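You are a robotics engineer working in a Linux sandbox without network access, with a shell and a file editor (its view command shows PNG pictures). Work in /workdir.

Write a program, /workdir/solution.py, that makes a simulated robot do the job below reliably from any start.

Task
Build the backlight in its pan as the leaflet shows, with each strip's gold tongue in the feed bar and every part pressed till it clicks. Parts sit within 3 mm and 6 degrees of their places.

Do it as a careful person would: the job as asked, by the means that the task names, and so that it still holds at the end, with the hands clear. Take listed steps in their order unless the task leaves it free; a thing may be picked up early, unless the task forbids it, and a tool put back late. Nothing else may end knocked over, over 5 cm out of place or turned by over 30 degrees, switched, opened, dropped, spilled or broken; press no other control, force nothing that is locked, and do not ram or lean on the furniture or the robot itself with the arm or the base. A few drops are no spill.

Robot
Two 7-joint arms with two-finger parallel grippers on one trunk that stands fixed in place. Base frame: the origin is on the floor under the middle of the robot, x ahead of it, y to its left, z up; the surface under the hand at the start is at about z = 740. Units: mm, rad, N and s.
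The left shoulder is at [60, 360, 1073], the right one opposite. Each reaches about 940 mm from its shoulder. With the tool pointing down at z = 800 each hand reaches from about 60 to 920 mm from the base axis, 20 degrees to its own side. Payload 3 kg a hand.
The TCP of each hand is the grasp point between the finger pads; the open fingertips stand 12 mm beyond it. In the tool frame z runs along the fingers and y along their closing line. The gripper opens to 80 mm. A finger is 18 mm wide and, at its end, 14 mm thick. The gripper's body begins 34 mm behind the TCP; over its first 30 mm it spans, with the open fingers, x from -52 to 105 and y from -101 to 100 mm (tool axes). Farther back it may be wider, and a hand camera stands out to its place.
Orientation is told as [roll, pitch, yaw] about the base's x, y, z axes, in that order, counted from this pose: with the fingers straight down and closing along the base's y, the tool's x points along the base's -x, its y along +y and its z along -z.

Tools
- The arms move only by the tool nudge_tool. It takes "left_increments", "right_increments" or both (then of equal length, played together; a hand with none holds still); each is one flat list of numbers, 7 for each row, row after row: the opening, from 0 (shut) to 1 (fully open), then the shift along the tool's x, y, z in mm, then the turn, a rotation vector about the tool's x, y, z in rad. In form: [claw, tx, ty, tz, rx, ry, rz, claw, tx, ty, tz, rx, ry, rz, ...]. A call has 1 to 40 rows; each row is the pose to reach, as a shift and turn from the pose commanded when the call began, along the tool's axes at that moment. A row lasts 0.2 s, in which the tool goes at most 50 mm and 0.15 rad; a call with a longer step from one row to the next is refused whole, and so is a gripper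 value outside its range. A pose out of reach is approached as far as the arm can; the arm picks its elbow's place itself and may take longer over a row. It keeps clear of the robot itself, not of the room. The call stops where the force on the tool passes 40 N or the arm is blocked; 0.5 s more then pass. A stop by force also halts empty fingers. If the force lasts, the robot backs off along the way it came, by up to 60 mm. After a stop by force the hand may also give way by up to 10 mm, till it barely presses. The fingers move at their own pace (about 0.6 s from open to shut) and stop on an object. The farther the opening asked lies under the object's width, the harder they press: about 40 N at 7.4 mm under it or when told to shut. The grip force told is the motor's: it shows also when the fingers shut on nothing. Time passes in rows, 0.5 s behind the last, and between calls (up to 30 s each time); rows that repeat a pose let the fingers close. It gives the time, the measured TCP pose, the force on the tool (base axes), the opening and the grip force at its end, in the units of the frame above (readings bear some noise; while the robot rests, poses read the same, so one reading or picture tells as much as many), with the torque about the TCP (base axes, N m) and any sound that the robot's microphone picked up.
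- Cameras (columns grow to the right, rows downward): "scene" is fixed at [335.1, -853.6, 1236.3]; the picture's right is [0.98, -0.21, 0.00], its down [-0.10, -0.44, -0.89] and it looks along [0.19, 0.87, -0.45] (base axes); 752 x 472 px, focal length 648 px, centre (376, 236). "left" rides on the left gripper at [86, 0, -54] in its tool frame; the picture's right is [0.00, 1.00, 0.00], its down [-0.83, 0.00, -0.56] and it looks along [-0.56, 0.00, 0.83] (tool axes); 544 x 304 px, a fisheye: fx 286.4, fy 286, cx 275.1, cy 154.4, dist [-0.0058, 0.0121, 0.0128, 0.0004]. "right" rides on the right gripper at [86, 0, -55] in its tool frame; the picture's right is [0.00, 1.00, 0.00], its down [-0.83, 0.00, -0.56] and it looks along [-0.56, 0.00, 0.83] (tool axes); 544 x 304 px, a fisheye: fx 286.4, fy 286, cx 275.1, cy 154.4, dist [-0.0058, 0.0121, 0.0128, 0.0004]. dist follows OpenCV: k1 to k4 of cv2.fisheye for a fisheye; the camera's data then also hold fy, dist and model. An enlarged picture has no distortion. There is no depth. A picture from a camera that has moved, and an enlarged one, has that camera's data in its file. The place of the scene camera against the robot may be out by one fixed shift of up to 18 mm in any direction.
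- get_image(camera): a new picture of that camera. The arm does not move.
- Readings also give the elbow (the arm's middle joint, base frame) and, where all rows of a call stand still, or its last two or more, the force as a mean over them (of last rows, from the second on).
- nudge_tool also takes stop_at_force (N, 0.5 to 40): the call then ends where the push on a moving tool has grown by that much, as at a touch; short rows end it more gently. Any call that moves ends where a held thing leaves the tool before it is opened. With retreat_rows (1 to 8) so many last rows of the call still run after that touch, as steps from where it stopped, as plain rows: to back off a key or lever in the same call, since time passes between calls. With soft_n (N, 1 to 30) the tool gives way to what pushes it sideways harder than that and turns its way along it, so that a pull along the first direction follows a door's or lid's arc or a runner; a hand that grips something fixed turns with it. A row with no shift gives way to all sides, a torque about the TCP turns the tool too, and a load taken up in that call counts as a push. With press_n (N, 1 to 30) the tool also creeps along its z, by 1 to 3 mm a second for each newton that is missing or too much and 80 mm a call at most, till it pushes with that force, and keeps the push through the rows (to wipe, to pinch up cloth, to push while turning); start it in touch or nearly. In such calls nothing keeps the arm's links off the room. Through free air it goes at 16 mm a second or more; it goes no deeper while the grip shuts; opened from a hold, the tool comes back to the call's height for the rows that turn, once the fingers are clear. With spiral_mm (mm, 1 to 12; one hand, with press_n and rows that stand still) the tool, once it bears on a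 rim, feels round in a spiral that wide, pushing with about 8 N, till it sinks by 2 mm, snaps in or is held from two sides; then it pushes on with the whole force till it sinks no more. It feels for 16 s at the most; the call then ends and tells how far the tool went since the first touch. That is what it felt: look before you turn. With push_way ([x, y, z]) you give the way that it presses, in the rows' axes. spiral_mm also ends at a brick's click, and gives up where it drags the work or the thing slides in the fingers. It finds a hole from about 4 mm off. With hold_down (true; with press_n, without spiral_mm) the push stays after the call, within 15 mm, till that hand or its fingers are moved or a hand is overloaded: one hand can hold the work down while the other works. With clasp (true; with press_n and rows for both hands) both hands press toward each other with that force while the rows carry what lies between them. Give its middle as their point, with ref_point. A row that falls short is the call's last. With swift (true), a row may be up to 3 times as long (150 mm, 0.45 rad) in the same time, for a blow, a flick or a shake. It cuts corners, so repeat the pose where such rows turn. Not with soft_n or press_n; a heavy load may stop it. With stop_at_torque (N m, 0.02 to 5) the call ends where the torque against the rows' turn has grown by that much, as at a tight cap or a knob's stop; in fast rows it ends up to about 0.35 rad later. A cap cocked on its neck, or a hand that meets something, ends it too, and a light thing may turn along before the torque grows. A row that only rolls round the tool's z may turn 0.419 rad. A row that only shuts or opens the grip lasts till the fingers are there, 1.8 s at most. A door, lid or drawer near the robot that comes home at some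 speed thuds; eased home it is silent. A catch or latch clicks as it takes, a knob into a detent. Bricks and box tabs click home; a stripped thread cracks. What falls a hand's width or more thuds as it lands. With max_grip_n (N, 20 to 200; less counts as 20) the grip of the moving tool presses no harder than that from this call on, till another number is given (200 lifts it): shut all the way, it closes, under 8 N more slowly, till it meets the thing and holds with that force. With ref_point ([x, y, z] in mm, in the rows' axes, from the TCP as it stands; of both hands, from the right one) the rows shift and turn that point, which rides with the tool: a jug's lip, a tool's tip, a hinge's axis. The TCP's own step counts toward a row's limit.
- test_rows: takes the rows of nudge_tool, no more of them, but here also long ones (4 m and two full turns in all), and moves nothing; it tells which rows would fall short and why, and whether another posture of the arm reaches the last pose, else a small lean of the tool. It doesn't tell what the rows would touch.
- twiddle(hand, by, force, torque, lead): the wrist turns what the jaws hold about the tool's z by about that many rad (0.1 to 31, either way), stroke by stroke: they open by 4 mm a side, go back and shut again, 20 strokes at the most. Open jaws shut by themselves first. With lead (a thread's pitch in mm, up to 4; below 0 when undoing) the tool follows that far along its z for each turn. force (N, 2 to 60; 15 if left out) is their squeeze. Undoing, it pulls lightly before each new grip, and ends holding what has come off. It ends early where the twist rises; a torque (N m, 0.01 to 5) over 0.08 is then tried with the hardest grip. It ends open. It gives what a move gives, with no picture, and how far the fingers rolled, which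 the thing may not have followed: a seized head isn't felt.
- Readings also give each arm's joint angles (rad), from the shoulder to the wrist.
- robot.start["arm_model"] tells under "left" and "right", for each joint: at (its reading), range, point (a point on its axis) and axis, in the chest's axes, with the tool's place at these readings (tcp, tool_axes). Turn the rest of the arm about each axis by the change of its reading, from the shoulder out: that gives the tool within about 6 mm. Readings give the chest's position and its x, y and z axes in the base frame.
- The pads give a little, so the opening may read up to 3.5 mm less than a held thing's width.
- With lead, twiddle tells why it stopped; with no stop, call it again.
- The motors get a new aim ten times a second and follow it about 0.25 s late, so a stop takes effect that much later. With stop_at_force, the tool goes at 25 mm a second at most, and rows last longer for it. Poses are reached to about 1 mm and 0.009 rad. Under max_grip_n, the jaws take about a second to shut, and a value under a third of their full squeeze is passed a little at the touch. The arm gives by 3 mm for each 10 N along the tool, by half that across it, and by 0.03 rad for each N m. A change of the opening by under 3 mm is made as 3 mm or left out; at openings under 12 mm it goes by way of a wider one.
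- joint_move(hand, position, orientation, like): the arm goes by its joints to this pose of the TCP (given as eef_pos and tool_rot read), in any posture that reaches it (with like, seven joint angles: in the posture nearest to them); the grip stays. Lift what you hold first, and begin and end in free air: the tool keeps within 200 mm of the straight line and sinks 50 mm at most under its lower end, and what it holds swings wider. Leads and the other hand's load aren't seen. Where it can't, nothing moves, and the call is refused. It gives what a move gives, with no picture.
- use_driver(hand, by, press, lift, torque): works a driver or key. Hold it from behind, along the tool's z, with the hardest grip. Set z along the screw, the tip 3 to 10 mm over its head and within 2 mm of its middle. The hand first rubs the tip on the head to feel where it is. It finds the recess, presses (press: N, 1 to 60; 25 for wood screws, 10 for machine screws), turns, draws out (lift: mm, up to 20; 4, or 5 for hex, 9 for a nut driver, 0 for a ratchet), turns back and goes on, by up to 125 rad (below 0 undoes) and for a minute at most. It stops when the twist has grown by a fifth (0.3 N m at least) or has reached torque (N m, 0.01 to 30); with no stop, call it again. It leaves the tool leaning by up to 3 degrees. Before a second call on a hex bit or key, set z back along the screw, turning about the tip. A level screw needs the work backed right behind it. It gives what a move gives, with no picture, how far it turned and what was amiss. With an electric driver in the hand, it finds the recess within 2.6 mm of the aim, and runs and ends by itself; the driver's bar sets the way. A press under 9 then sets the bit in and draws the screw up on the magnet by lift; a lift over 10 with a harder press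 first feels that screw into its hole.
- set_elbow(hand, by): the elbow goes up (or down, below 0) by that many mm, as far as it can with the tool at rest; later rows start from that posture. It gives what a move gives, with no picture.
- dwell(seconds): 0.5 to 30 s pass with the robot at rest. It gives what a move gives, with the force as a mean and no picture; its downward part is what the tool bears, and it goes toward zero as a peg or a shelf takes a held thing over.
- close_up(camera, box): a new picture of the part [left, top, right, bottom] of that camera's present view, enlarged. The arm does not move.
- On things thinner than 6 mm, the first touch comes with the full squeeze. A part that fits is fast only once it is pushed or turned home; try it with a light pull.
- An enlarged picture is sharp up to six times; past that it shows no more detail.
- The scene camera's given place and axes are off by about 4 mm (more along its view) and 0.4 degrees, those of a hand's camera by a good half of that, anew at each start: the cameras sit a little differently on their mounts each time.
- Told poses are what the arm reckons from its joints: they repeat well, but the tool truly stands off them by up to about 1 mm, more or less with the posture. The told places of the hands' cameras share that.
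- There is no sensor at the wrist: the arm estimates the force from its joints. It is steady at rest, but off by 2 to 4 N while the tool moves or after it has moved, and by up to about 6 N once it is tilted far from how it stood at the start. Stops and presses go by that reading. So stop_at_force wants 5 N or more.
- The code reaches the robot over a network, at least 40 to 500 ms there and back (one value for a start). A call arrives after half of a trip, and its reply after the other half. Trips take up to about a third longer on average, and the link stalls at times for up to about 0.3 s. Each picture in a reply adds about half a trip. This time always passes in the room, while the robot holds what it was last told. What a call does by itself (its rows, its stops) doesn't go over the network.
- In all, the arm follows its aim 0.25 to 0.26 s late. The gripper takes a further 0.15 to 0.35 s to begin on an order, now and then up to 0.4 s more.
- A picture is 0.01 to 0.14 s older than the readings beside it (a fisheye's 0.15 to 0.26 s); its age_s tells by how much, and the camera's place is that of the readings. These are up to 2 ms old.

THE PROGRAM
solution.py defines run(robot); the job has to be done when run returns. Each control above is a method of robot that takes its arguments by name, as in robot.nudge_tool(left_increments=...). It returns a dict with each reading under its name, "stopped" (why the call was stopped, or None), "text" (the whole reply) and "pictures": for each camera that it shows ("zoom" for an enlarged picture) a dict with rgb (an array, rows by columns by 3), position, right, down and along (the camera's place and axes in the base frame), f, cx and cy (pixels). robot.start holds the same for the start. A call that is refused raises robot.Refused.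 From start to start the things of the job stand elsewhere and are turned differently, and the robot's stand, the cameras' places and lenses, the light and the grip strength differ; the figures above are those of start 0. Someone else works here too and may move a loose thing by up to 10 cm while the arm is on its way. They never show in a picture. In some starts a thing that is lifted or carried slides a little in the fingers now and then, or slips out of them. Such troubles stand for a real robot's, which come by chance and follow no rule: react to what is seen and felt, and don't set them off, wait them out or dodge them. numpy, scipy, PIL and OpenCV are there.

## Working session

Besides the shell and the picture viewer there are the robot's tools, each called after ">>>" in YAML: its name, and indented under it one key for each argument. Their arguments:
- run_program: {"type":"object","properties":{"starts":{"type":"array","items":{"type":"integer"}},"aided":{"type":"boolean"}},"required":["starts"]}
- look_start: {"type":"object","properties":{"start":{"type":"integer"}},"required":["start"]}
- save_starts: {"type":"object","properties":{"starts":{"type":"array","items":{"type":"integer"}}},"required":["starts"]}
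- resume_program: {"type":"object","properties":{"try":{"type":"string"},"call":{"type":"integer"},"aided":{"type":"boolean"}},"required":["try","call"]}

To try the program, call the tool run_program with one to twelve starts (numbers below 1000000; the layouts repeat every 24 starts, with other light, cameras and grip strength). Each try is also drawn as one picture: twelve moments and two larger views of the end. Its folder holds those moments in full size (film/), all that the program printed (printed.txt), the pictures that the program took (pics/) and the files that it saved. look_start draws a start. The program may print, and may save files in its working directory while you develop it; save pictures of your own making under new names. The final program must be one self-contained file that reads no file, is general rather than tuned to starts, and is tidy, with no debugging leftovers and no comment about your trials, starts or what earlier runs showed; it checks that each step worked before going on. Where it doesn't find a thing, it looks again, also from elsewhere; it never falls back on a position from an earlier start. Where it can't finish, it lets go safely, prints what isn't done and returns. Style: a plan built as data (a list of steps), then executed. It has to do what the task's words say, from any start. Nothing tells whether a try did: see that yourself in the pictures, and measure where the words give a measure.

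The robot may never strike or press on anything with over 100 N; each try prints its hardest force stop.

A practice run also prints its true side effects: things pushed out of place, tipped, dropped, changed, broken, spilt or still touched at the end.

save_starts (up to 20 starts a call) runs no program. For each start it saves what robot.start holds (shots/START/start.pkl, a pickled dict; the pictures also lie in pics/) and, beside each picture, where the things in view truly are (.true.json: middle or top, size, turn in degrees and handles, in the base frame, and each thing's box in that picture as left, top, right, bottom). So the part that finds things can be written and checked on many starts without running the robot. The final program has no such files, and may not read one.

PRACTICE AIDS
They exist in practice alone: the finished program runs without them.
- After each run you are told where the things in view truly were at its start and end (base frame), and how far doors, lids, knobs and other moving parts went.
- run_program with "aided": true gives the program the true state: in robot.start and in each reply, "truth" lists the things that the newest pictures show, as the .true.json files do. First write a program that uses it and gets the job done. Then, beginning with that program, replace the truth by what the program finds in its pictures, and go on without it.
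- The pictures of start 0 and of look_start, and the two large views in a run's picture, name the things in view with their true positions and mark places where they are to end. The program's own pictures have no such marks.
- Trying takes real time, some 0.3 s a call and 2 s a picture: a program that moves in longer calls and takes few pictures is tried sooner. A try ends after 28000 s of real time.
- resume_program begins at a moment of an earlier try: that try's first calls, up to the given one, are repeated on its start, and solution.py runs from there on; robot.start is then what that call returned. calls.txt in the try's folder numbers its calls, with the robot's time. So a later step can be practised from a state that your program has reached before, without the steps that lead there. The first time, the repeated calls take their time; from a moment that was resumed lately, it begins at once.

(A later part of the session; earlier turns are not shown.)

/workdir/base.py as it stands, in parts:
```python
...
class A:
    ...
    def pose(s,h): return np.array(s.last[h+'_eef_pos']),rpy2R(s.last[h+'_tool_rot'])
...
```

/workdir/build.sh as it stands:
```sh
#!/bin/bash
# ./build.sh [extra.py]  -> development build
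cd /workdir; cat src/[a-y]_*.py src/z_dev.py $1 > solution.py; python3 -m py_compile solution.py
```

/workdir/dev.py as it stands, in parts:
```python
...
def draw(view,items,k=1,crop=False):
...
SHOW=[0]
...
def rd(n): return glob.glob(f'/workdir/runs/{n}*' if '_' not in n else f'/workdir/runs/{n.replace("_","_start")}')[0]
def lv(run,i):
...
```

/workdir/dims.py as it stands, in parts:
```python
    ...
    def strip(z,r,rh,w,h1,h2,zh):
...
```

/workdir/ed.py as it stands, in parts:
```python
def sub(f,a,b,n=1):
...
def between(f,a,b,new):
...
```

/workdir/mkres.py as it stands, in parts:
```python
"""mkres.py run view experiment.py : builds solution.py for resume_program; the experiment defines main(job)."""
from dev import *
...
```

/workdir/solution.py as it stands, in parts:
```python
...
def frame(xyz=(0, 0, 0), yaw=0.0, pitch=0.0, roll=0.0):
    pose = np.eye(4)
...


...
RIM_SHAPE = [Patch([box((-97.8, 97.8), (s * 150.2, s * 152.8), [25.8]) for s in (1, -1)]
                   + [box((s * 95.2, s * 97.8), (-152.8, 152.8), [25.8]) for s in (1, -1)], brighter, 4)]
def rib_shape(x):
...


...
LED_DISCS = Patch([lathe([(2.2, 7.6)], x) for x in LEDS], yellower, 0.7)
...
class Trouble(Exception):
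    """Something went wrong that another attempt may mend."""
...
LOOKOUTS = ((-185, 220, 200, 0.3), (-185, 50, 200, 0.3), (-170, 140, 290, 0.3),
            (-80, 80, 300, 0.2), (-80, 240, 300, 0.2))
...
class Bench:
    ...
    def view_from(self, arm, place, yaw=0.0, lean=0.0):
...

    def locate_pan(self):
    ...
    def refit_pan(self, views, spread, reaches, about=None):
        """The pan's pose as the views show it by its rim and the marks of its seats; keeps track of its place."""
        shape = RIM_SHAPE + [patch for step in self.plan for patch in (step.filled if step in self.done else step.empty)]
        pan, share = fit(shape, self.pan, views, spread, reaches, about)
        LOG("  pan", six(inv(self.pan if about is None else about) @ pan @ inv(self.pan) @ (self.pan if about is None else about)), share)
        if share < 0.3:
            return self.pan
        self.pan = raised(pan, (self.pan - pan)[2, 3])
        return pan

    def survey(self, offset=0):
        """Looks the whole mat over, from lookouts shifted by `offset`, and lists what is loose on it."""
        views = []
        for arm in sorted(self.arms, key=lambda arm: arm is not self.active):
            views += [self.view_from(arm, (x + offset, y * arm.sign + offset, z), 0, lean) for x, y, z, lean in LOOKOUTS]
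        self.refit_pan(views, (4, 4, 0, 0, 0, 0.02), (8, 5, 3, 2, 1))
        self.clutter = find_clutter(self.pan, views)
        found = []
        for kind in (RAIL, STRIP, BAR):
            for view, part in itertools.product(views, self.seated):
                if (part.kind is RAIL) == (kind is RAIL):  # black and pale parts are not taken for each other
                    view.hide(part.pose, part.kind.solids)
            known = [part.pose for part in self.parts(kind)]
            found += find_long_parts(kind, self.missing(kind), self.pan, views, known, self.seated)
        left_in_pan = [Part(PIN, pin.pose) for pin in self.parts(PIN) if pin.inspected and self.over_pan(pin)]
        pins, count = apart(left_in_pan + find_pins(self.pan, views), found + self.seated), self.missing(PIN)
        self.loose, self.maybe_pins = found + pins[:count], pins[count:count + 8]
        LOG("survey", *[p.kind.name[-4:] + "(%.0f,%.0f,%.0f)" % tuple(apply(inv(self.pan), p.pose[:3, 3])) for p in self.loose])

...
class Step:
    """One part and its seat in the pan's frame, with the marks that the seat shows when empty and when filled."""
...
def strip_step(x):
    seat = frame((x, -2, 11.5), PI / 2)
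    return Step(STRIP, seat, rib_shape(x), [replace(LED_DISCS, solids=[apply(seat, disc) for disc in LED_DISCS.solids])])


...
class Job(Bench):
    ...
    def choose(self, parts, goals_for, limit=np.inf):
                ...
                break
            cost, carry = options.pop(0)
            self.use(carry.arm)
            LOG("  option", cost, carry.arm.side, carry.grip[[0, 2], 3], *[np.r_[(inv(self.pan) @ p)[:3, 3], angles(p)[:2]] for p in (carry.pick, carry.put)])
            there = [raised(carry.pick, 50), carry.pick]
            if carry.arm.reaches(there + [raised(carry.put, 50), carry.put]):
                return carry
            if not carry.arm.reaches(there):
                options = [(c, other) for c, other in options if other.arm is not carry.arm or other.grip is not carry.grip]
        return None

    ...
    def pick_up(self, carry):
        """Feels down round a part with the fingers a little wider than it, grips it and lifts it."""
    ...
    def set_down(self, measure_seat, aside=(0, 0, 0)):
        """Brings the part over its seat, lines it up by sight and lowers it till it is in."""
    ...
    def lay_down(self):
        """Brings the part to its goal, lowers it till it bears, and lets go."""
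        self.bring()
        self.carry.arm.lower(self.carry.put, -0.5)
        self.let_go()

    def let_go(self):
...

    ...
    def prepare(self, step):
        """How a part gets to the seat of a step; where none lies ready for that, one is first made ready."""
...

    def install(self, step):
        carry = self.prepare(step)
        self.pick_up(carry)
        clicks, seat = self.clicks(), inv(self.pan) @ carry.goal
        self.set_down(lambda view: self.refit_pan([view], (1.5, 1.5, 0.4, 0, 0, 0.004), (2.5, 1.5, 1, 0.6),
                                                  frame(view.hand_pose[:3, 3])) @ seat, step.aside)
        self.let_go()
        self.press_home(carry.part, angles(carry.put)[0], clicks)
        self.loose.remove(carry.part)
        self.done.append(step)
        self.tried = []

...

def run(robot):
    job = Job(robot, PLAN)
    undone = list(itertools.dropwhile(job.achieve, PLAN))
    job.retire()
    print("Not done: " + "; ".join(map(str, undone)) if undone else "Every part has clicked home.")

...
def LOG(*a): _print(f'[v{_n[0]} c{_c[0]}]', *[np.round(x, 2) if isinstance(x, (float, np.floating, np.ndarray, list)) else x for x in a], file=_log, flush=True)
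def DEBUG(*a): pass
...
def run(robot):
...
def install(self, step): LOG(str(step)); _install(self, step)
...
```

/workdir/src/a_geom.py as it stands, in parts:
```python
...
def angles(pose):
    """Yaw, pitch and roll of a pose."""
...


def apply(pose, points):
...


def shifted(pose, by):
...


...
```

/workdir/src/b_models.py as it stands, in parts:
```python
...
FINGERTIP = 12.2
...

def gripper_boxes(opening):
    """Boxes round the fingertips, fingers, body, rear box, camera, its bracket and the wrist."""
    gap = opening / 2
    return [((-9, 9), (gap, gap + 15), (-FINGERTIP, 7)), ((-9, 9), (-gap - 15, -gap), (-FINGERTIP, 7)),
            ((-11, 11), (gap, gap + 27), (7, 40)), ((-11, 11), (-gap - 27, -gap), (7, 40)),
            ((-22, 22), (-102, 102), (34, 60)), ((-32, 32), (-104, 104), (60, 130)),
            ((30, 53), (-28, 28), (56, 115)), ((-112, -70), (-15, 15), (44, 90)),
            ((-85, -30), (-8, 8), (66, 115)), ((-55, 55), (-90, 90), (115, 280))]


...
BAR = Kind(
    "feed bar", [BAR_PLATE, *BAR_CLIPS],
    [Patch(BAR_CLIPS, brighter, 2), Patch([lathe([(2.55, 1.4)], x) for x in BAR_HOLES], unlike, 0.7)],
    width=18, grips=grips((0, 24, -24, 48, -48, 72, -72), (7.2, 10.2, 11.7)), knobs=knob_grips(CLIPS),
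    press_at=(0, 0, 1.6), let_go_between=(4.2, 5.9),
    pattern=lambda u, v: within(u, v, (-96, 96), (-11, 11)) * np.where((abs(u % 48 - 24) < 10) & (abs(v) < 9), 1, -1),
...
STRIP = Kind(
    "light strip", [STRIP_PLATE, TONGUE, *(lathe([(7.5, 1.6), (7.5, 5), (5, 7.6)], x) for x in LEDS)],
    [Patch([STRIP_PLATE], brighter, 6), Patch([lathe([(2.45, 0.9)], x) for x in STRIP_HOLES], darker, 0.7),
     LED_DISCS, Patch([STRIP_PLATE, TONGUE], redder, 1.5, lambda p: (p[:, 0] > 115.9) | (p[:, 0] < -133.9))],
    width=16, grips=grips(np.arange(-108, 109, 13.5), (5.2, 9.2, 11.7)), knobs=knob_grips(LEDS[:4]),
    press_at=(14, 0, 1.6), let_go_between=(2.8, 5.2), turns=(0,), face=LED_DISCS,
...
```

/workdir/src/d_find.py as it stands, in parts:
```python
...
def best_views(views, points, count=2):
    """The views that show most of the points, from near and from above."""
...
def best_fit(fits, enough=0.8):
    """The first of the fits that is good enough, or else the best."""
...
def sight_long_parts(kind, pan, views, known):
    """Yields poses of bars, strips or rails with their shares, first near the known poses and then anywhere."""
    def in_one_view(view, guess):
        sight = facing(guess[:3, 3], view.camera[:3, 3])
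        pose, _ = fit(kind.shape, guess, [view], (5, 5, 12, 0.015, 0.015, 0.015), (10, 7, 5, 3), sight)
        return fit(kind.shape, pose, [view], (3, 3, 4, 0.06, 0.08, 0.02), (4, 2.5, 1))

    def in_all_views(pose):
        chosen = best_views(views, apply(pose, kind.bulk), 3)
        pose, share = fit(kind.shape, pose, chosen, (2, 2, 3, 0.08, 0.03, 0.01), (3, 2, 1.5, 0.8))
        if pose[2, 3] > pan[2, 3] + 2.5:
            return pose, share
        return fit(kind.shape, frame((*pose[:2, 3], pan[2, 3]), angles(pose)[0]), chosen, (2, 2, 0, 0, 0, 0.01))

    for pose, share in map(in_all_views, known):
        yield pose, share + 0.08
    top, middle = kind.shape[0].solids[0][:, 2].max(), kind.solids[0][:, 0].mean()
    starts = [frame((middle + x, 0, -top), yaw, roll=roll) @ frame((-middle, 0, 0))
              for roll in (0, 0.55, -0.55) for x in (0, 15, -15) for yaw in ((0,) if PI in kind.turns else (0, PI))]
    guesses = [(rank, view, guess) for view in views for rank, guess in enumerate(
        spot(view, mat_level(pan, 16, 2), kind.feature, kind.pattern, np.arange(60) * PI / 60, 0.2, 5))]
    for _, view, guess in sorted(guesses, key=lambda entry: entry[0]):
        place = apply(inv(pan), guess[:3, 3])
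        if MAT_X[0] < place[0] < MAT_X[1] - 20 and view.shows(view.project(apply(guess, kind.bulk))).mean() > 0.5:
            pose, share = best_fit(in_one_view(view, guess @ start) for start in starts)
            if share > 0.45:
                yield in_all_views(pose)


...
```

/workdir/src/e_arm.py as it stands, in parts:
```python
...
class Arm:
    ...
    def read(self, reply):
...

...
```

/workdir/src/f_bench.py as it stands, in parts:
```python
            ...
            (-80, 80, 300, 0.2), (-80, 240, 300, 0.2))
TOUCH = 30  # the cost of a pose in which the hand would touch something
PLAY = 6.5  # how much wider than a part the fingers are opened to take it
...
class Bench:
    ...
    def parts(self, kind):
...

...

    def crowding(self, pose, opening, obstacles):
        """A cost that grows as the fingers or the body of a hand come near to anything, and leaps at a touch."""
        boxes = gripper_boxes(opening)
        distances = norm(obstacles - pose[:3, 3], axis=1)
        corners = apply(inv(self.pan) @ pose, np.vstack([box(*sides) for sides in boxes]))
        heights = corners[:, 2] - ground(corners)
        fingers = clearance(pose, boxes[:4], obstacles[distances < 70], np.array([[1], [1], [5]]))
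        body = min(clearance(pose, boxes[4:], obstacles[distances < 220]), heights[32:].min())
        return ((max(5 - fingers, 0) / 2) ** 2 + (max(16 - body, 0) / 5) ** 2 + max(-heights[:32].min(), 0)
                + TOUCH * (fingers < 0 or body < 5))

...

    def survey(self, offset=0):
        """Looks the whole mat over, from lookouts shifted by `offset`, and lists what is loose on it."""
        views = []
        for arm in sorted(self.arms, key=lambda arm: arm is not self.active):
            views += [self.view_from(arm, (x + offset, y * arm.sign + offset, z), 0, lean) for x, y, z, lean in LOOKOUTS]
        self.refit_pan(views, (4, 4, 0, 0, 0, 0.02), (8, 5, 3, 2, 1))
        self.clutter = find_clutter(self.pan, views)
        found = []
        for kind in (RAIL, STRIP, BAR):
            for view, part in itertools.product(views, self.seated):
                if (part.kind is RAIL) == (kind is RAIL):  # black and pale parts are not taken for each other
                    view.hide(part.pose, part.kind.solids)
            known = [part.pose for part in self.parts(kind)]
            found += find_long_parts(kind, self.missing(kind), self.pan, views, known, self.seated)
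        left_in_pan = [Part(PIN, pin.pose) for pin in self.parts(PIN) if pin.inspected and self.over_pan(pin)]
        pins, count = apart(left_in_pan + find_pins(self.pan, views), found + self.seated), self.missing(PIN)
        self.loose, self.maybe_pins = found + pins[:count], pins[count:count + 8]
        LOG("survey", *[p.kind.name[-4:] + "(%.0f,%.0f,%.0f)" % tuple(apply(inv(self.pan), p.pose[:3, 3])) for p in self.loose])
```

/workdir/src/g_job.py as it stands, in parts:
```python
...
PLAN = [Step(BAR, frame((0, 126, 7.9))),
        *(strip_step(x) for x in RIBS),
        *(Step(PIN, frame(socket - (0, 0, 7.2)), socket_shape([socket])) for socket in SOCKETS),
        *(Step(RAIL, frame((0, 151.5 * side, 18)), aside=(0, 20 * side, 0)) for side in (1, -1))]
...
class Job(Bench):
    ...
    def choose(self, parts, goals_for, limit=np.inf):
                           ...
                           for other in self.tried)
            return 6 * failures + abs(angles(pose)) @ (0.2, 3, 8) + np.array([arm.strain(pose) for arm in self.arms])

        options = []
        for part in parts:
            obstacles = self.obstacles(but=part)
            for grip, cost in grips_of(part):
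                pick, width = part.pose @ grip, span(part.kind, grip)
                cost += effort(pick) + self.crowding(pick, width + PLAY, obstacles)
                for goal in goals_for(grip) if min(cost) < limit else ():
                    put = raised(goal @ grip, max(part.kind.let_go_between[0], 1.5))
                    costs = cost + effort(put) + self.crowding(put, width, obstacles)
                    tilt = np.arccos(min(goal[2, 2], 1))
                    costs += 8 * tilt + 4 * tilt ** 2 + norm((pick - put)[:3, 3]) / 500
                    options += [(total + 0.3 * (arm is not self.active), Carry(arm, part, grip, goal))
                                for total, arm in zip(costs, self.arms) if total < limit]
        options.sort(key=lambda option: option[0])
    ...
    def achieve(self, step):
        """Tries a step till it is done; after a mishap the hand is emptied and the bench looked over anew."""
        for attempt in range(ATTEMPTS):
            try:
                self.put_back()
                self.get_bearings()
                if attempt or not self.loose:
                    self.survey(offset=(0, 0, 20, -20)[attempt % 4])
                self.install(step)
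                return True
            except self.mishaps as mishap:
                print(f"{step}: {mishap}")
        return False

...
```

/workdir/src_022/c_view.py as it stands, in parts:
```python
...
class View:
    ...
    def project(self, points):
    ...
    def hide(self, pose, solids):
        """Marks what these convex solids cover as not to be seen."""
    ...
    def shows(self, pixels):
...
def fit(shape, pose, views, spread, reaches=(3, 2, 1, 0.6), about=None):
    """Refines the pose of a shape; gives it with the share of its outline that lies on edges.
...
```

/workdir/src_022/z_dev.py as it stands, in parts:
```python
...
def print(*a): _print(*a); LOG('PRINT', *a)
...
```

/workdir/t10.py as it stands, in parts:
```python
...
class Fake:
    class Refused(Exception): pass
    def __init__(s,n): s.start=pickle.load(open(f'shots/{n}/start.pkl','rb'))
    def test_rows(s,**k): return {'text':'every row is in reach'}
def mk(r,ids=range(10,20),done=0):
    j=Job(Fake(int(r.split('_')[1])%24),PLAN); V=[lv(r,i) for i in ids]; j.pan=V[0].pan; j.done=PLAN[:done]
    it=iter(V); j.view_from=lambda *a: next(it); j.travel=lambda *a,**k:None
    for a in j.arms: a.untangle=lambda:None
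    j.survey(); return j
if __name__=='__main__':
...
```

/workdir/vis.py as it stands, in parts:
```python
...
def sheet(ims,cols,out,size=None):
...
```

View /workdir/pics/a.png

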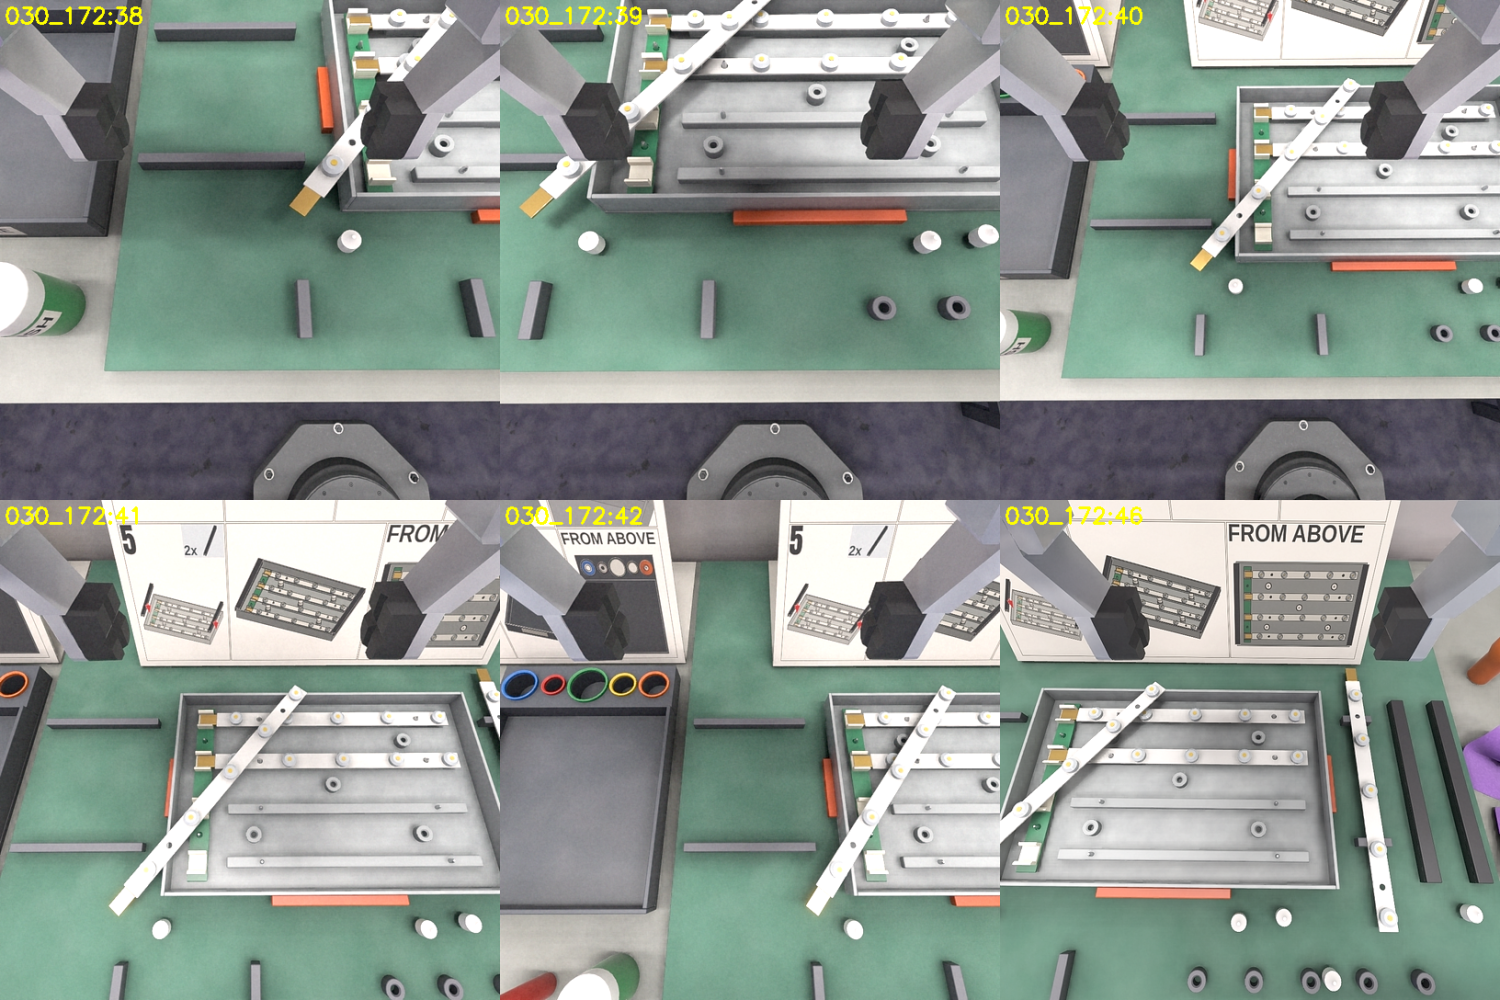

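```bash
cd /workdir && export OMP_NUM_THREADS=1 OPENBLAS_NUM_THREADS=1 && cat > t22.py <<'E'
from t10 import *
import dev
SHOW[0]=6
_s=dev.spot
def s(view,grid,feat,pat,*a):
    r=_s(view,grid,feat,pat,*a)
    if pat is STRIP.pattern: print(' '.join('(%.0f,%.0f,%.0f|%.2f)'%(*(inv(view.pan)@p)[:2,3],np.degrees(angles(p)[0]),view.shows(view.project(apply(p,STRIP.bulk))).mean()) for p in r))
    return r
dev.spot=s
_b=dev.best_fit
def b(*a):
    p,sh=_b(*a); print('  bf',(inv(P)@p)[:3,3].round(),np.degrees(angles(p)).round(),round(sh,2)) if abs(np.sin(2*angles(p)[0]))>.4 else 0; return p,sh
dev.best_fit=b
P=lv('030_172',38).pan
j=mk('030_172',range(38,48),3)
E
python t22.py 2>&1 | cut -c1-220 | head -40
```

```text
  pan [ 0.37 -0.01  0.    0.    0.   -1.9 ] 0.72
end rail [1 -242 0] [0 0 0] 0.98 | [1 -288 0] [0 0 0] 0.95
(-210,214,90|0.98) (-16,148,177|0.73) (-10,118,144|0.34) (-134,208,144|0.89) (-232,148,0|0.61)
(-210,70,90|0.95) (41,64,90|0.69) (-211,-82,90|0.49) (-239,12,0|0.59) (-93,42,90|0.97)
(-211,68,90|0.99) (-210,220,90|0.98) (148,94,90|0.86) (-2,110,141|0.69) (-89,36,90|0.89)
(236,104,0|1.00) (150,90,90|0.99) (-42,140,141|0.75) (123,12,144|0.82) (240,226,0|0.75)
(-40,132,141|0.72) (240,202,0|1.00) (117,6,141|0.74) (150,94,90|0.73) (-22,148,177|0.92)
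(3,-194,0|0.74) (-211,-190,90|0.94) (-147,-196,0|0.91) (-35,-146,0|0.72) (-143,-340,90|0.62)
(-211,-20,90|0.95) (-155,-192,0|0.56) (41,-24,90|0.74) (3,-192,0|0.34) (-93,-36,90|1.00)
(3,-194,0|1.00) (-211,-40,90|0.95) (-211,-314,90|0.62) (147,-74,90|0.78) (-147,-194,0|1.00)
(1,-194,0|1.00) (239,-228,0|0.69) (173,-210,168|0.92) (149,-72,90|0.94) (235,-44,0|1.00)
(3,-194,0|1.00) (155,-198,177|1.00) (-147,-190,177|0.60) (13,-144,0|0.97) (151,-76,90|0.72)
  bf [-27. 122.  18.] [142.  -0.   0.] 0.39
  bf [-25. 122.  26.] [-38.   0.  -0.] 0.35
  bf [107.  24.  41.] [143.   1.   0.] 0.38
  bf [-135.  208.   18.] [-36.  -1.  29.] 0.32
  bf [ -1. 108.  17.] [143.  -3.  -0.] 0.68
  bf [124.   9.  28.] [-36.   0.   0.] 0.39
(-210,214,90|0.98) (-16,148,177|0.73) (-10,118,144|0.34) (-134,208,144|0.89) (-232,148,0|0.61)
(-210,70,90|0.95) (41,64,90|0.69) (-211,-82,90|0.49) (-239,12,0|0.59) (-93,42,90|0.97)
(-211,68,90|0.99) (-210,220,90|0.98) (148,94,90|0.86) (-2,110,141|0.69) (-89,36,90|0.89)
(236,104,0|1.00) (150,90,90|0.99) (-42,140,141|0.75) (123,12,144|0.82) (240,226,0|0.75)
(-40,132,141|0.72) (240,202,0|1.00) (117,6,141|0.74) (150,94,90|0.73) (-22,148,177|0.92)
(-211,-190,90|0.94) (-35,-146,0|0.72) (-243,-196,0|0.51) (-143,-340,90|0.62) (-209,-38,90|0.38)
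(-211,-20,90|0.95) (41,-24,90|0.74) (-93,-34,90|1.00) (-211,-172,90|0.55) (-71,-8,90|0.75)
(-211,-40,90|0.95) (-211,-314,90|0.62) (147,-74,90|0.78) (-89,-12,90|0.95) (1,-194,0|0.00)
(239,-228,0|0.69) (151,-72,90|0.95) (175,-210,168|0.68) (235,-44,0|1.00) (11,-192,0|0.03)
(239,-198,3|0.92) (13,-144,0|0.97) (151,-76,90|0.72) (17,8,18|0.71) (41,-20,90|0.66)
  bf [-27. 122.  18.] [142.  -0.   0.] 0.53
  bf [-28. 128.  17.] [142.  -0.  -0.] 0.44
  bf [112.  15.  26.] [143.   2.  31.] 0.46
  bf [-119.  198.    9.] [-36.  -0.  -0.] 0.41
  bf [ -2. 108.  20.] [143.  -4.   0.] 0.96
  bf [127.   1.  27.] [142.  -3.   0.] 0.65
  bf [29. 18.  9.] [19.  1. 31.] 0.36
light strip [3 -194 12] [0 0 0] 1.00
feed bar 
pin [-120 -106 12] [0 0 0] 0.85 | [-125 -68 12] [0 0 0] 0.84 | [-123 152 12] [0 0 0] 0.83 | [-117 -270 12] [0 0 0] 0.81 | [-164 -144 12] [0 0 0] 0.80 | [-116 -271 5] [0 0 0] 0.76
survey rail(1,-242,0) rail(1,-288,0) trip(3,-194,12)  pin(-120,-106,0)  pin(-124,-68,0)  pin(-123,152,0)  pin(-117,-270,0)  pin(-164,-144,0)
```

```bash
cd /workdir && export OMP_NUM_THREADS=1 OPENBLAS_NUM_THREADS=1 && cp -r src src_030 && cat ed.py && python - <<'E'
from ed import *
sub(D,"""                yield in_all_views(pose)
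""","""                ray = view.camera[:3, 3] - pose[:3, 3]
                yield best_fit(in_all_views(shifted(pose, rise * ray / ray[2])) for rise in (0, 7, -7))
""")
E
python t22.py 2>&1 | cut -c1-220 | tail -4
```

```text
def sub(f,a,b,n=1):
    s=open(f).read(); assert s.count(a)>=1,(f,a); open(f,'w').write(s.replace(a,b) if n==0 else s.replace(a,b,n))
def between(f,a,b,new):
    s=open(f).read(); i=s.index(a); j=s.index(b,i) if b else len(s); open(f,'w').write(s[:i]+new+s[j:])
G,M,V,D,A,B,J,Z=('src/'+n+'.py' for n in 'a_geom b_models c_view d_find e_arm f_bench g_job z_dev'.split())
light strip [3 -194 12] [0 0 0] 1.00 | [-4 106 25] [142 -1 -1] 0.59
feed bar 
pin [-120 -106 12] [0 0 0] 0.85 | [-125 -68 12] [0 0 0] 0.84 | [-123 152 12] [0 0 0] 0.83 | [-117 -270 12] [0 0 0] 0.81 | [-164 -144 12] [0 0 0] 0.80 | [-116 -271 5] [0 0 0] 0.76
survey rail(1,-242,0) rail(1,-288,0) trip(3,-194,12) trip(-4,106,25)  pin(-120,-106,0)  pin(-124,-68,0)  pin(-123,152,0)  pin(-117,-270,0)  pin(-164,-144,0)
```

```bash
cd /workdir && export OMP_NUM_THREADS=1 OPENBLAS_NUM_THREADS=1 && cat > t23.py <<'E'
from t10 import *
j=mk('030_172',range(38,48),3)
p=j.parts(STRIP)[1].pose
V=[lv('030_172',i) for i in range(38,48)]
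for v in V:
    for s in j.seated: v.hide(s.pose,s.kind.solids)
ch=best_views(V,apply(p,STRIP.bulk),3); print([V.index(c)+38 for c in ch])
for k in range(3):
    p2,sh=fit(STRIP.shape,p,ch,(2,2,3,.08,.03,.01),(3,2,1.5,.8)); print((inv(j.pan)@p2)[:3,3],sh); p=p2
sheet([draw(v,[(p,STRIP.shape)],2,True) for v in ch],3,'pics/a.png',500)
E
python t23.py | tail -4
```

```text
[41, 42, 40]
[ -3.62 105.94  26.91] 0.8606785167676269
[ -3.63 105.94  26.93] 0.8606785167676269
[ -3.63 105.94  26.93] 0.8606785167676269
```

View /workdir/pics/a.png

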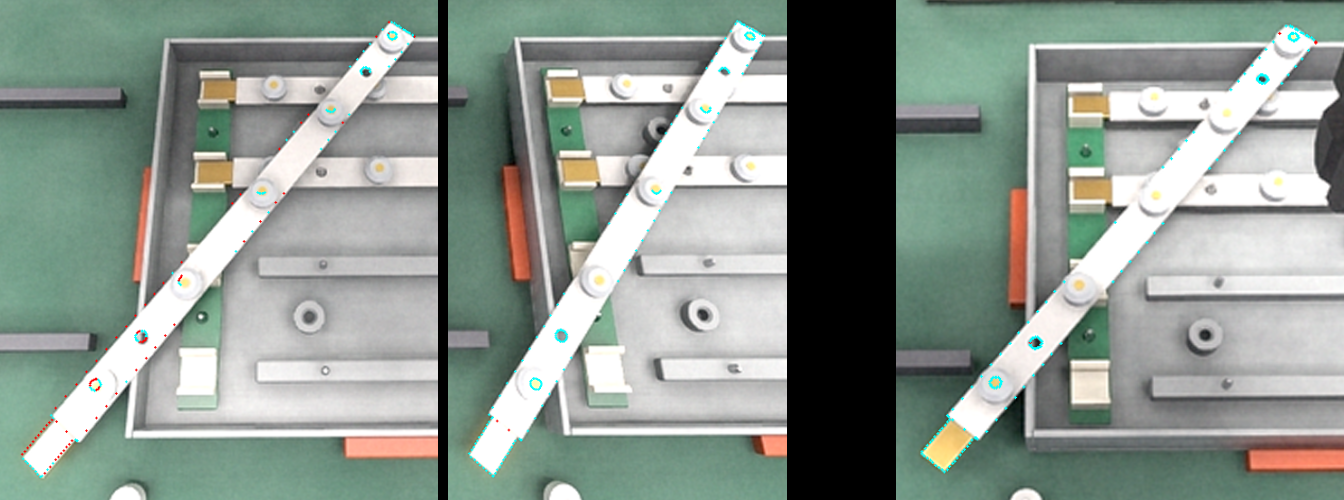

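```bash
cd /workdir && export OMP_NUM_THREADS=1 OPENBLAS_NUM_THREADS=1 && python - <<'E'
from ed import *
sub(D,"(2, 2, 3, 0.08, 0.03, 0.01), (3, 2, 1.5, 0.8))","(3, 3, 5, 0.08, 0.04, 0.01), (4, 3, 2, 1.5, 0.8))")
E
cat > t24.py <<'E'
from t10 import *
import re,dev,glob
dev.LOG=lambda *a:None
S=[]
def DBG(name,pan,found):
    if name in('light strip','feed bar'): S.extend(sorted([s for _,s in found],reverse=True))
dev.DEBUG=DBG
names=[str(s) for s in PLAN]
for r in sys.argv[1:]:
    L=open(rd(r)+'/log.txt').read().split('\n')
    first=True
    for a,b in zip(L,L[1:]):
        m=re.match(r'\[v(\d+) c\d+\] survey',a)
        if not m: continue
        if first: first=False; continue
        k=[i for i,n in enumerate(names) if n in b]
        if not k or k[0]>4: continue
        e=int(m[1]); t=time.time(); S.clear(); j=mk(r,range(e-9,e+1),k[0])
        P=[p for p in j.loose if p.kind in(BAR,STRIP)]
        old=[np.array(eval(x)) for x in re.findall(r'(?:trip| bar)(\([^)]*\))',a)]
        new=[(inv(j.pan)@p.pose)[:3,3] for p in P]
        d=max([min(norm(n-o) for o in old) for n in new]) if old and new else -1
        print(r,e,'need',5-k[0],'old',len(old),'new',len(P),'d %.0f'%d,'min %.2f'%min(S[:5-k[0]] or [0]),'t',round(time.time()-t),flush=True)
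E
(python t24.py 030_165 030_168 030_170 030_171 030_172 030_175 > /tmp/a.txt 2>&1 &  python t24.py 030_176 030_177 030_179 030_180 030_183 > /tmp/b.txt 2>&1; wait); cat /tmp/a.txt /tmp/b.txt
```

```text
030_165 32 need 4 old 4 new 4 d 1 min 0.98 t 14
030_165 47 need 2 old 2 new 2 d 0 min 0.96 t 13
030_165 60 need 1 old 1 new 1 d 0 min 0.93 t 15
030_168 30 need 5 old 5 new 5 d 1 min 0.91 t 31
030_168 47 need 2 old 2 new 2 d 1 min 0.94 t 15
030_168 60 need 1 old 1 new 1 d 1 min 0.91 t 16
030_170 30 need 5 old 5 new 5 d 1 min 0.95 t 22
030_170 47 need 2 old 2 new 2 d 1 min 0.99 t 23
030_170 60 need 1 old 1 new 1 d 0 min 1.00 t 25
030_171 30 need 5 old 5 new 5 d 1 min 0.58 t 21
030_171 47 need 2 old 2 new 2 d 1 min 0.93 t 14
030_172 30 need 5 old 5 new 5 d 1 min 0.93 t 20
030_172 47 need 2 old 1 new 2 d 300 min 0.60 t 36
030_172 67 need 2 old 2 new 2 d 1 min 0.99 t 13
030_172 78 need 2 old 2 new 2 d 1 min 0.99 t 16
030_175 32 need 4 old 4 new 4 d 1 min 0.83 t 15
030_175 45 need 3 old 3 new 3 d 1 min 0.99 t 12
030_176 30 need 5 old 5 new 5 d 1 min 0.94 t 29
030_176 45 need 3 old 3 new 3 d 1 min 0.97 t 14
030_177 32 need 4 old 4 new 4 d 1 min 0.97 t 14
030_177 47 need 2 old 2 new 2 d 1 min 0.99 t 16
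030_177 60 need 1 old 1 new 1 d 1 min 0.94 t 15
030_179 30 need 5 old 5 new 5 d 1 min 0.95 t 20
030_179 47 need 2 old 2 new 2 d 1 min 0.96 t 15
030_180 30 need 5 old 5 new 5 d 1 min 0.93 t 21
030_180 44 need 4 old 4 new 4 d 1 min 0.87 t 16
030_180 59 need 2 old 2 new 2 d 1 min 0.93 t 12
030_183 32 need 4 old 4 new 4 d 1 min 0.89 t 11
030_183 47 need 2 old 2 new 2 d 1 min 0.75 t 32
030_183 60 need 1 old 1 new 1 d 1 min 1.00 t 17
```

```bash
cd /workdir && export OMP_NUM_THREADS=1 OPENBLAS_NUM_THREADS=1 && python - <<'E'
from ed import *
between(M,'def gripper_boxes(opening):','            ((-11, 11), (gap, gap + 27)','''def gripper_boxes(opening, stroke=0):
    """Boxes round the fingertips, as they close by `stroke`, the fingers, body, rear box, camera, bracket and wrist."""
    gap, inner = opening / 2, (opening - stroke) / 2
    return [((-9, 9), (inner, gap + 15), (-FINGERTIP, 7)), ((-9, 9), (-gap - 15, -inner), (-FINGERTIP, 7)),
''')
sub(B,'def crowding(self, pose, opening, obstacles):','def crowding(self, pose, opening, obstacles, stroke=0):')
sub(B,'''        boxes = gripper_boxes(opening)
''','''        boxes = gripper_boxes(opening, stroke)
''')
sub(J,'self.crowding(pick, width + PLAY, obstacles)','self.crowding(pick, width + PLAY, obstacles, 0 if part.fallen else PLAY)')
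between(B,'    def survey(self, offset=0):','        views = []','''    def survey(self, turn):
        """Lists what is loose on the mat; while a part is missing, looks again from elsewhere."""
        for offset in np.roll(LOOKOUT_OFFSETS, -turn):
            self.look_over(offset)
            if len(self.loose) == len(self.plan) - len(self.done):
                break

    def look_over(self, offset):
''')
sub(B,'TOUCH = 30 ','LOOKOUT_OFFSETS = (0, 20, -20)\nTOUCH = 30 ')
sub(J,'self.survey(offset=(0, 0, 20, -20)[attempt % 4])','self.survey(max(attempt - 1, 0))')
sub('t10.py','j.survey()','j.look_over(0)')
E
grep -h "\] *pan " runs/0[12]*_start*/log.txt | awk '{print $NF}' | sort -n | awk '{a[NR]=$1} END{print NR, a[1],a[2],a[5],a[20],a[50],a[int(NR/2)]}'; for f in runs/0[123]*_start*/log.txt; do grep -B1 "\] survey" $f | grep " pan " | awk -v f=$f '{print $NF, f}'; done | sort -n | head -12
```

```text
1138 0.23 0.24 0.31 0.5 0.55 0.76
0.09 runs/030_start169/log.txt
0.09 runs/030_start169/log.txt
0.1 runs/030_start169/log.txt
0.11 runs/030_start169/log.txt
0.47 runs/030_start183/log.txt
0.5 runs/017_start21/log.txt
0.5 runs/022_start21/log.txt
0.51 runs/022_start21/log.txt
0.51 runs/028_start144/log.txt
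0.51 runs/028_start162/log.txt
0.52 runs/028_start144/log.txt
0.52 runs/028_start162/log.txt
```

```bash
cd /workdir && export OMP_NUM_THREADS=1 OPENBLAS_NUM_THREADS=1 && python - <<'E'
from ed import *
sub(B,'''"""The pan's pose as the views show it by its rim and the marks of its seats; keeps track of its place."""''','''"""The pan's pose, if the views show it by its rim and the marks of its seats; keeps track of its place."""''')
sub(B,'''        if share < 0.3:
            return self.pan
''','''        if share < 0.3:
            return None
''')
sub(B,'''        self.refit_pan(views, (4, 4, 0, 0, 0, 0.02), (8, 5, 3, 2, 1))
''','''        if self.refit_pan(views, (4, 4, 0, 0, 0, 0.02), (8, 5, 3, 2, 1)) is None:
            self.locate_pan()
            raise Trouble("the pan is no longer where it was seen")
''')
between(J,'    def install(self, step):','        self.let_go()\n        self.press_home','''    def install(self, step):
        def seat_seen(view):
            pan = self.refit_pan([view], (1.5, 1.5, 0.4, 0, 0, 0.004), (2.5, 1.5, 1, 0.6), frame(view.hand_pose[:3, 3]))
            return (self.pan if pan is None else pan) @ seat

        carry = self.prepare(step)
        self.pick_up(carry)
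        clicks, seat = self.clicks(), inv(self.pan) @ carry.goal
        self.set_down(seat_seen, step.aside)
''')
E
cat > final.sh <<'E'
#!/bin/bash
cd /workdir
cat src/[a-y]_*.py | grep -vE '^\s*(LOG|DEBUG)\(' > solution.py
python - <<'P'
import ast,re
s=open('solution.py').read()
s=re.sub(r'\n+(# -{20,})',r'\n\n\n\1',s); s=re.sub(r'\n+def run\(',r'\n\n\ndef run(',s).rstrip()+'\n'
open('solution.py','w').write(s)
t=ast.parse(s)
for i,l in enumerate(s.split('\n'),1):
    if len(l)>120: print('long',i,len(l),l.strip()[:60])
names={n.name for n in ast.walk(t) if isinstance(n,(ast.FunctionDef,ast.ClassDef))}|{n.id for n in ast.walk(t) if isinstance(n,ast.Name) and isinstance(n.ctx,ast.Store)}|{n.attr for n in ast.walk(t) if isinstance(n,ast.Attribute) and isinstance(n.ctx,ast.Store)}
used={n.id for n in ast.walk(t) if isinstance(n,ast.Name) and isinstance(n.ctx,ast.Load)}|{n.attr for n in ast.walk(t) if isinstance(n,ast.Attribute) and isinstance(n.ctx,ast.Load)}
print('unused',names-used-{'_','run','__init__','__str__'})
for f in ast.walk(t):
    if isinstance(f,ast.FunctionDef):
        st={n.id for n in ast.walk(f) if isinstance(n,ast.Name) and isinstance(n.ctx,ast.Store)}|{a.arg for a in f.args.args}
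        ld={n.id for n in ast.walk(f) if isinstance(n,ast.Name) and isinstance(n.ctx,ast.Load)}
        if st-ld-{'_','self'}: print(f.name,st-ld-{'_','self'})
print(len(s.split('\n')),'lines')
P
E
chmod +x final.sh; ./final.sh; python t10.py 030_165 | cut -c1-130 | head -30
```

```text
long 1052 121 shape = RIM_SHAPE + [patch for step in self.plan for patch i
long 1069 121 views += [self.view_from(arm, (x + offset, y * arm.sign + of
long 1103 121 return Step(STRIP, seat, rib_shape(x), [replace(LED_DISCS, s
long 1233 124 options = [(c, other) for c, other in options if other.arm i
unused set()
1520 lines
  pan [-0.09 -0.13  0.    0.    0.    2.41] 0.79
survey rail(2,-288,0) rail(2,-242,0) trip(5,240,11) trip(5,194,11) trip(4,-194,13) trip(5,287,11)  bar(-166,130,13)  pin(-134,-270
  option 6.51 left [0.  7.2] [-165.86  130.33   19.77   -1.57   -0.  ] [  0.  126.   15.1   0.   -0. ]
  option 7.06 left [0.  5.2] [  4.73 286.69  16.2   -0.    -0.  ] [72.   -2.   16.7  -1.57 -0.  ]
  option 3.46 left [27.   5.2] [ 31.54 240.3   16.57   3.14   0.  ] [24.   25.   16.7  -1.57 -0.  ]
  option 3.53 left [27.   5.2] [-22.51 194.34  16.45  -0.    -0.  ] [-24.    25.    16.7   -1.57  -0.  ]
  option 7.7 right [0.  5.2] [   4.15 -193.91   17.75    0.     -0.  ] [-72.    -2.    16.7    1.57  -0.  ]
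  option 0.62 right [ 0.  21.3] [-202.5   66.5   21.6    0.    -0. ] [48.  75.  26.1  0.  -0. ]
  option 0.5 right [ 0.  21.3] [-198.   -56.5   21.6    0.    -0. ] [ 48.  -85.   26.1   0.   -0. ]
  option 0.69 right [ 0.  21.3] [-157.5  -103.     21.6     1.57   -0.  ] [-0.  -5.  26.1  0.  -0. ]
  option 0.61 left [ 0.  21.3] [-198.   105.5   21.6    0.    -0. ] [-48.   75.   26.1   0.   -0. ]Traceback (most recent call last):
  File "/workdir/t10.py", line 20, in <module>
    t=time.time(); j.stand_up(P); print(round(time.time()-t,1))
                   ~~~~~~~~~~^^^
TypeError: Job.stand_up() missing 1 required positional argument: 'limit'
```

```bash
cd /workdir && export OMP_NUM_THREADS=1 OPENBLAS_NUM_THREADS=1 && grep option runs/030_start165/log.txt | cut -c1-130 | sed 's/  */ /g'; python - <<'E'
from ed import *
sub(B,'''        shape = RIM_SHAPE + [patch for step in self.plan for patch in (step.filled if step in self.done else step.empty)]
        pan, share = fit(shape,''','''        marks = [patch for step in self.plan for patch in (step.filled if step in self.done else step.empty)]
        pan, share = fit(RIM_SHAPE + marks,''')
sub(B,'''            views += [self.view_from(arm, (x + offset, y * arm.sign + offset, z), 0, lean) for x, y, z, lean in LOOKOUTS]''','''            views += [self.view_from(arm, (x + offset, y * arm.sign + offset, z), 0, lean)
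                      for x, y, z, lean in LOOKOUTS]''')
sub(J,'''    return Step(STRIP, seat, rib_shape(x), [replace(LED_DISCS, solids=[apply(seat, disc) for disc in LED_DISCS.solids])])''','''    leds = replace(LED_DISCS, solids=[apply(seat, disc) for disc in LED_DISCS.solids])
    return Step(STRIP, seat, rib_shape(x), [leds])''')
sub(J,'''                options = [(c, other) for c, other in options if other.arm is not carry.arm or other.grip is not carry.grip]''','''                options = [(cost, other) for cost, other in options
                           if other.arm is not carry.arm or other.grip is not carry.grip]''')
E
sed -i 's/j.stand_up(P)/j.stand_up(P,20)/' t10.py; ./final.sh; cp solution.py final_031.py; ./build.sh
```

```text
[v19 c43] option 6.51 left [0. 7.2] [-165.86 130.33 19.77 -1.57 -0. ] [ 0. 126. 15.1 0. -0. ]
[v21 c68] option 7.06 left [0. 5.2] [ 4.31 286.35 16.21 -0. -0. ] [72. -2. 16.7 -1.57 -0. ]
[v32 c107] option 7.17 right [0. 5.2] [57.26 63.51 31.37 1.92 -0. ] [72. -2. 16.7 1.57 -0. ]
[v34 c135] option 3.77 left [27. 5.2] [ 31.11 239.96 17.62 3.14 0. ] [24. 25. 16.7 -1.57 -0. ]
[v36 c163] option 3.84 right [-27. 5.2] [ -22.94 -194.27 18.13 0. 0. ] [-24. -29. 16.7 1.57 -0. ]
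[v47 c195] option 3.59 left [-27. 5.2] [-23.22 -99.59 28.65 -2.3 -0.05] [-24. -29. 16.7 -1.57 -0. ]
[v49 c218] option 7.77 left [0. 5.2] [ 2.88 193.67 17.18 -0. 0. ] [-72. -2. 16.7 -1.57 -0. ]
[v60 c253] option 9.92 right [0. 9.2] [-64.46 16.86 28.29 1.73 -0.06] [-72. -2. 20.7 1.57 -0. ]
unused set()
1523 lines
```

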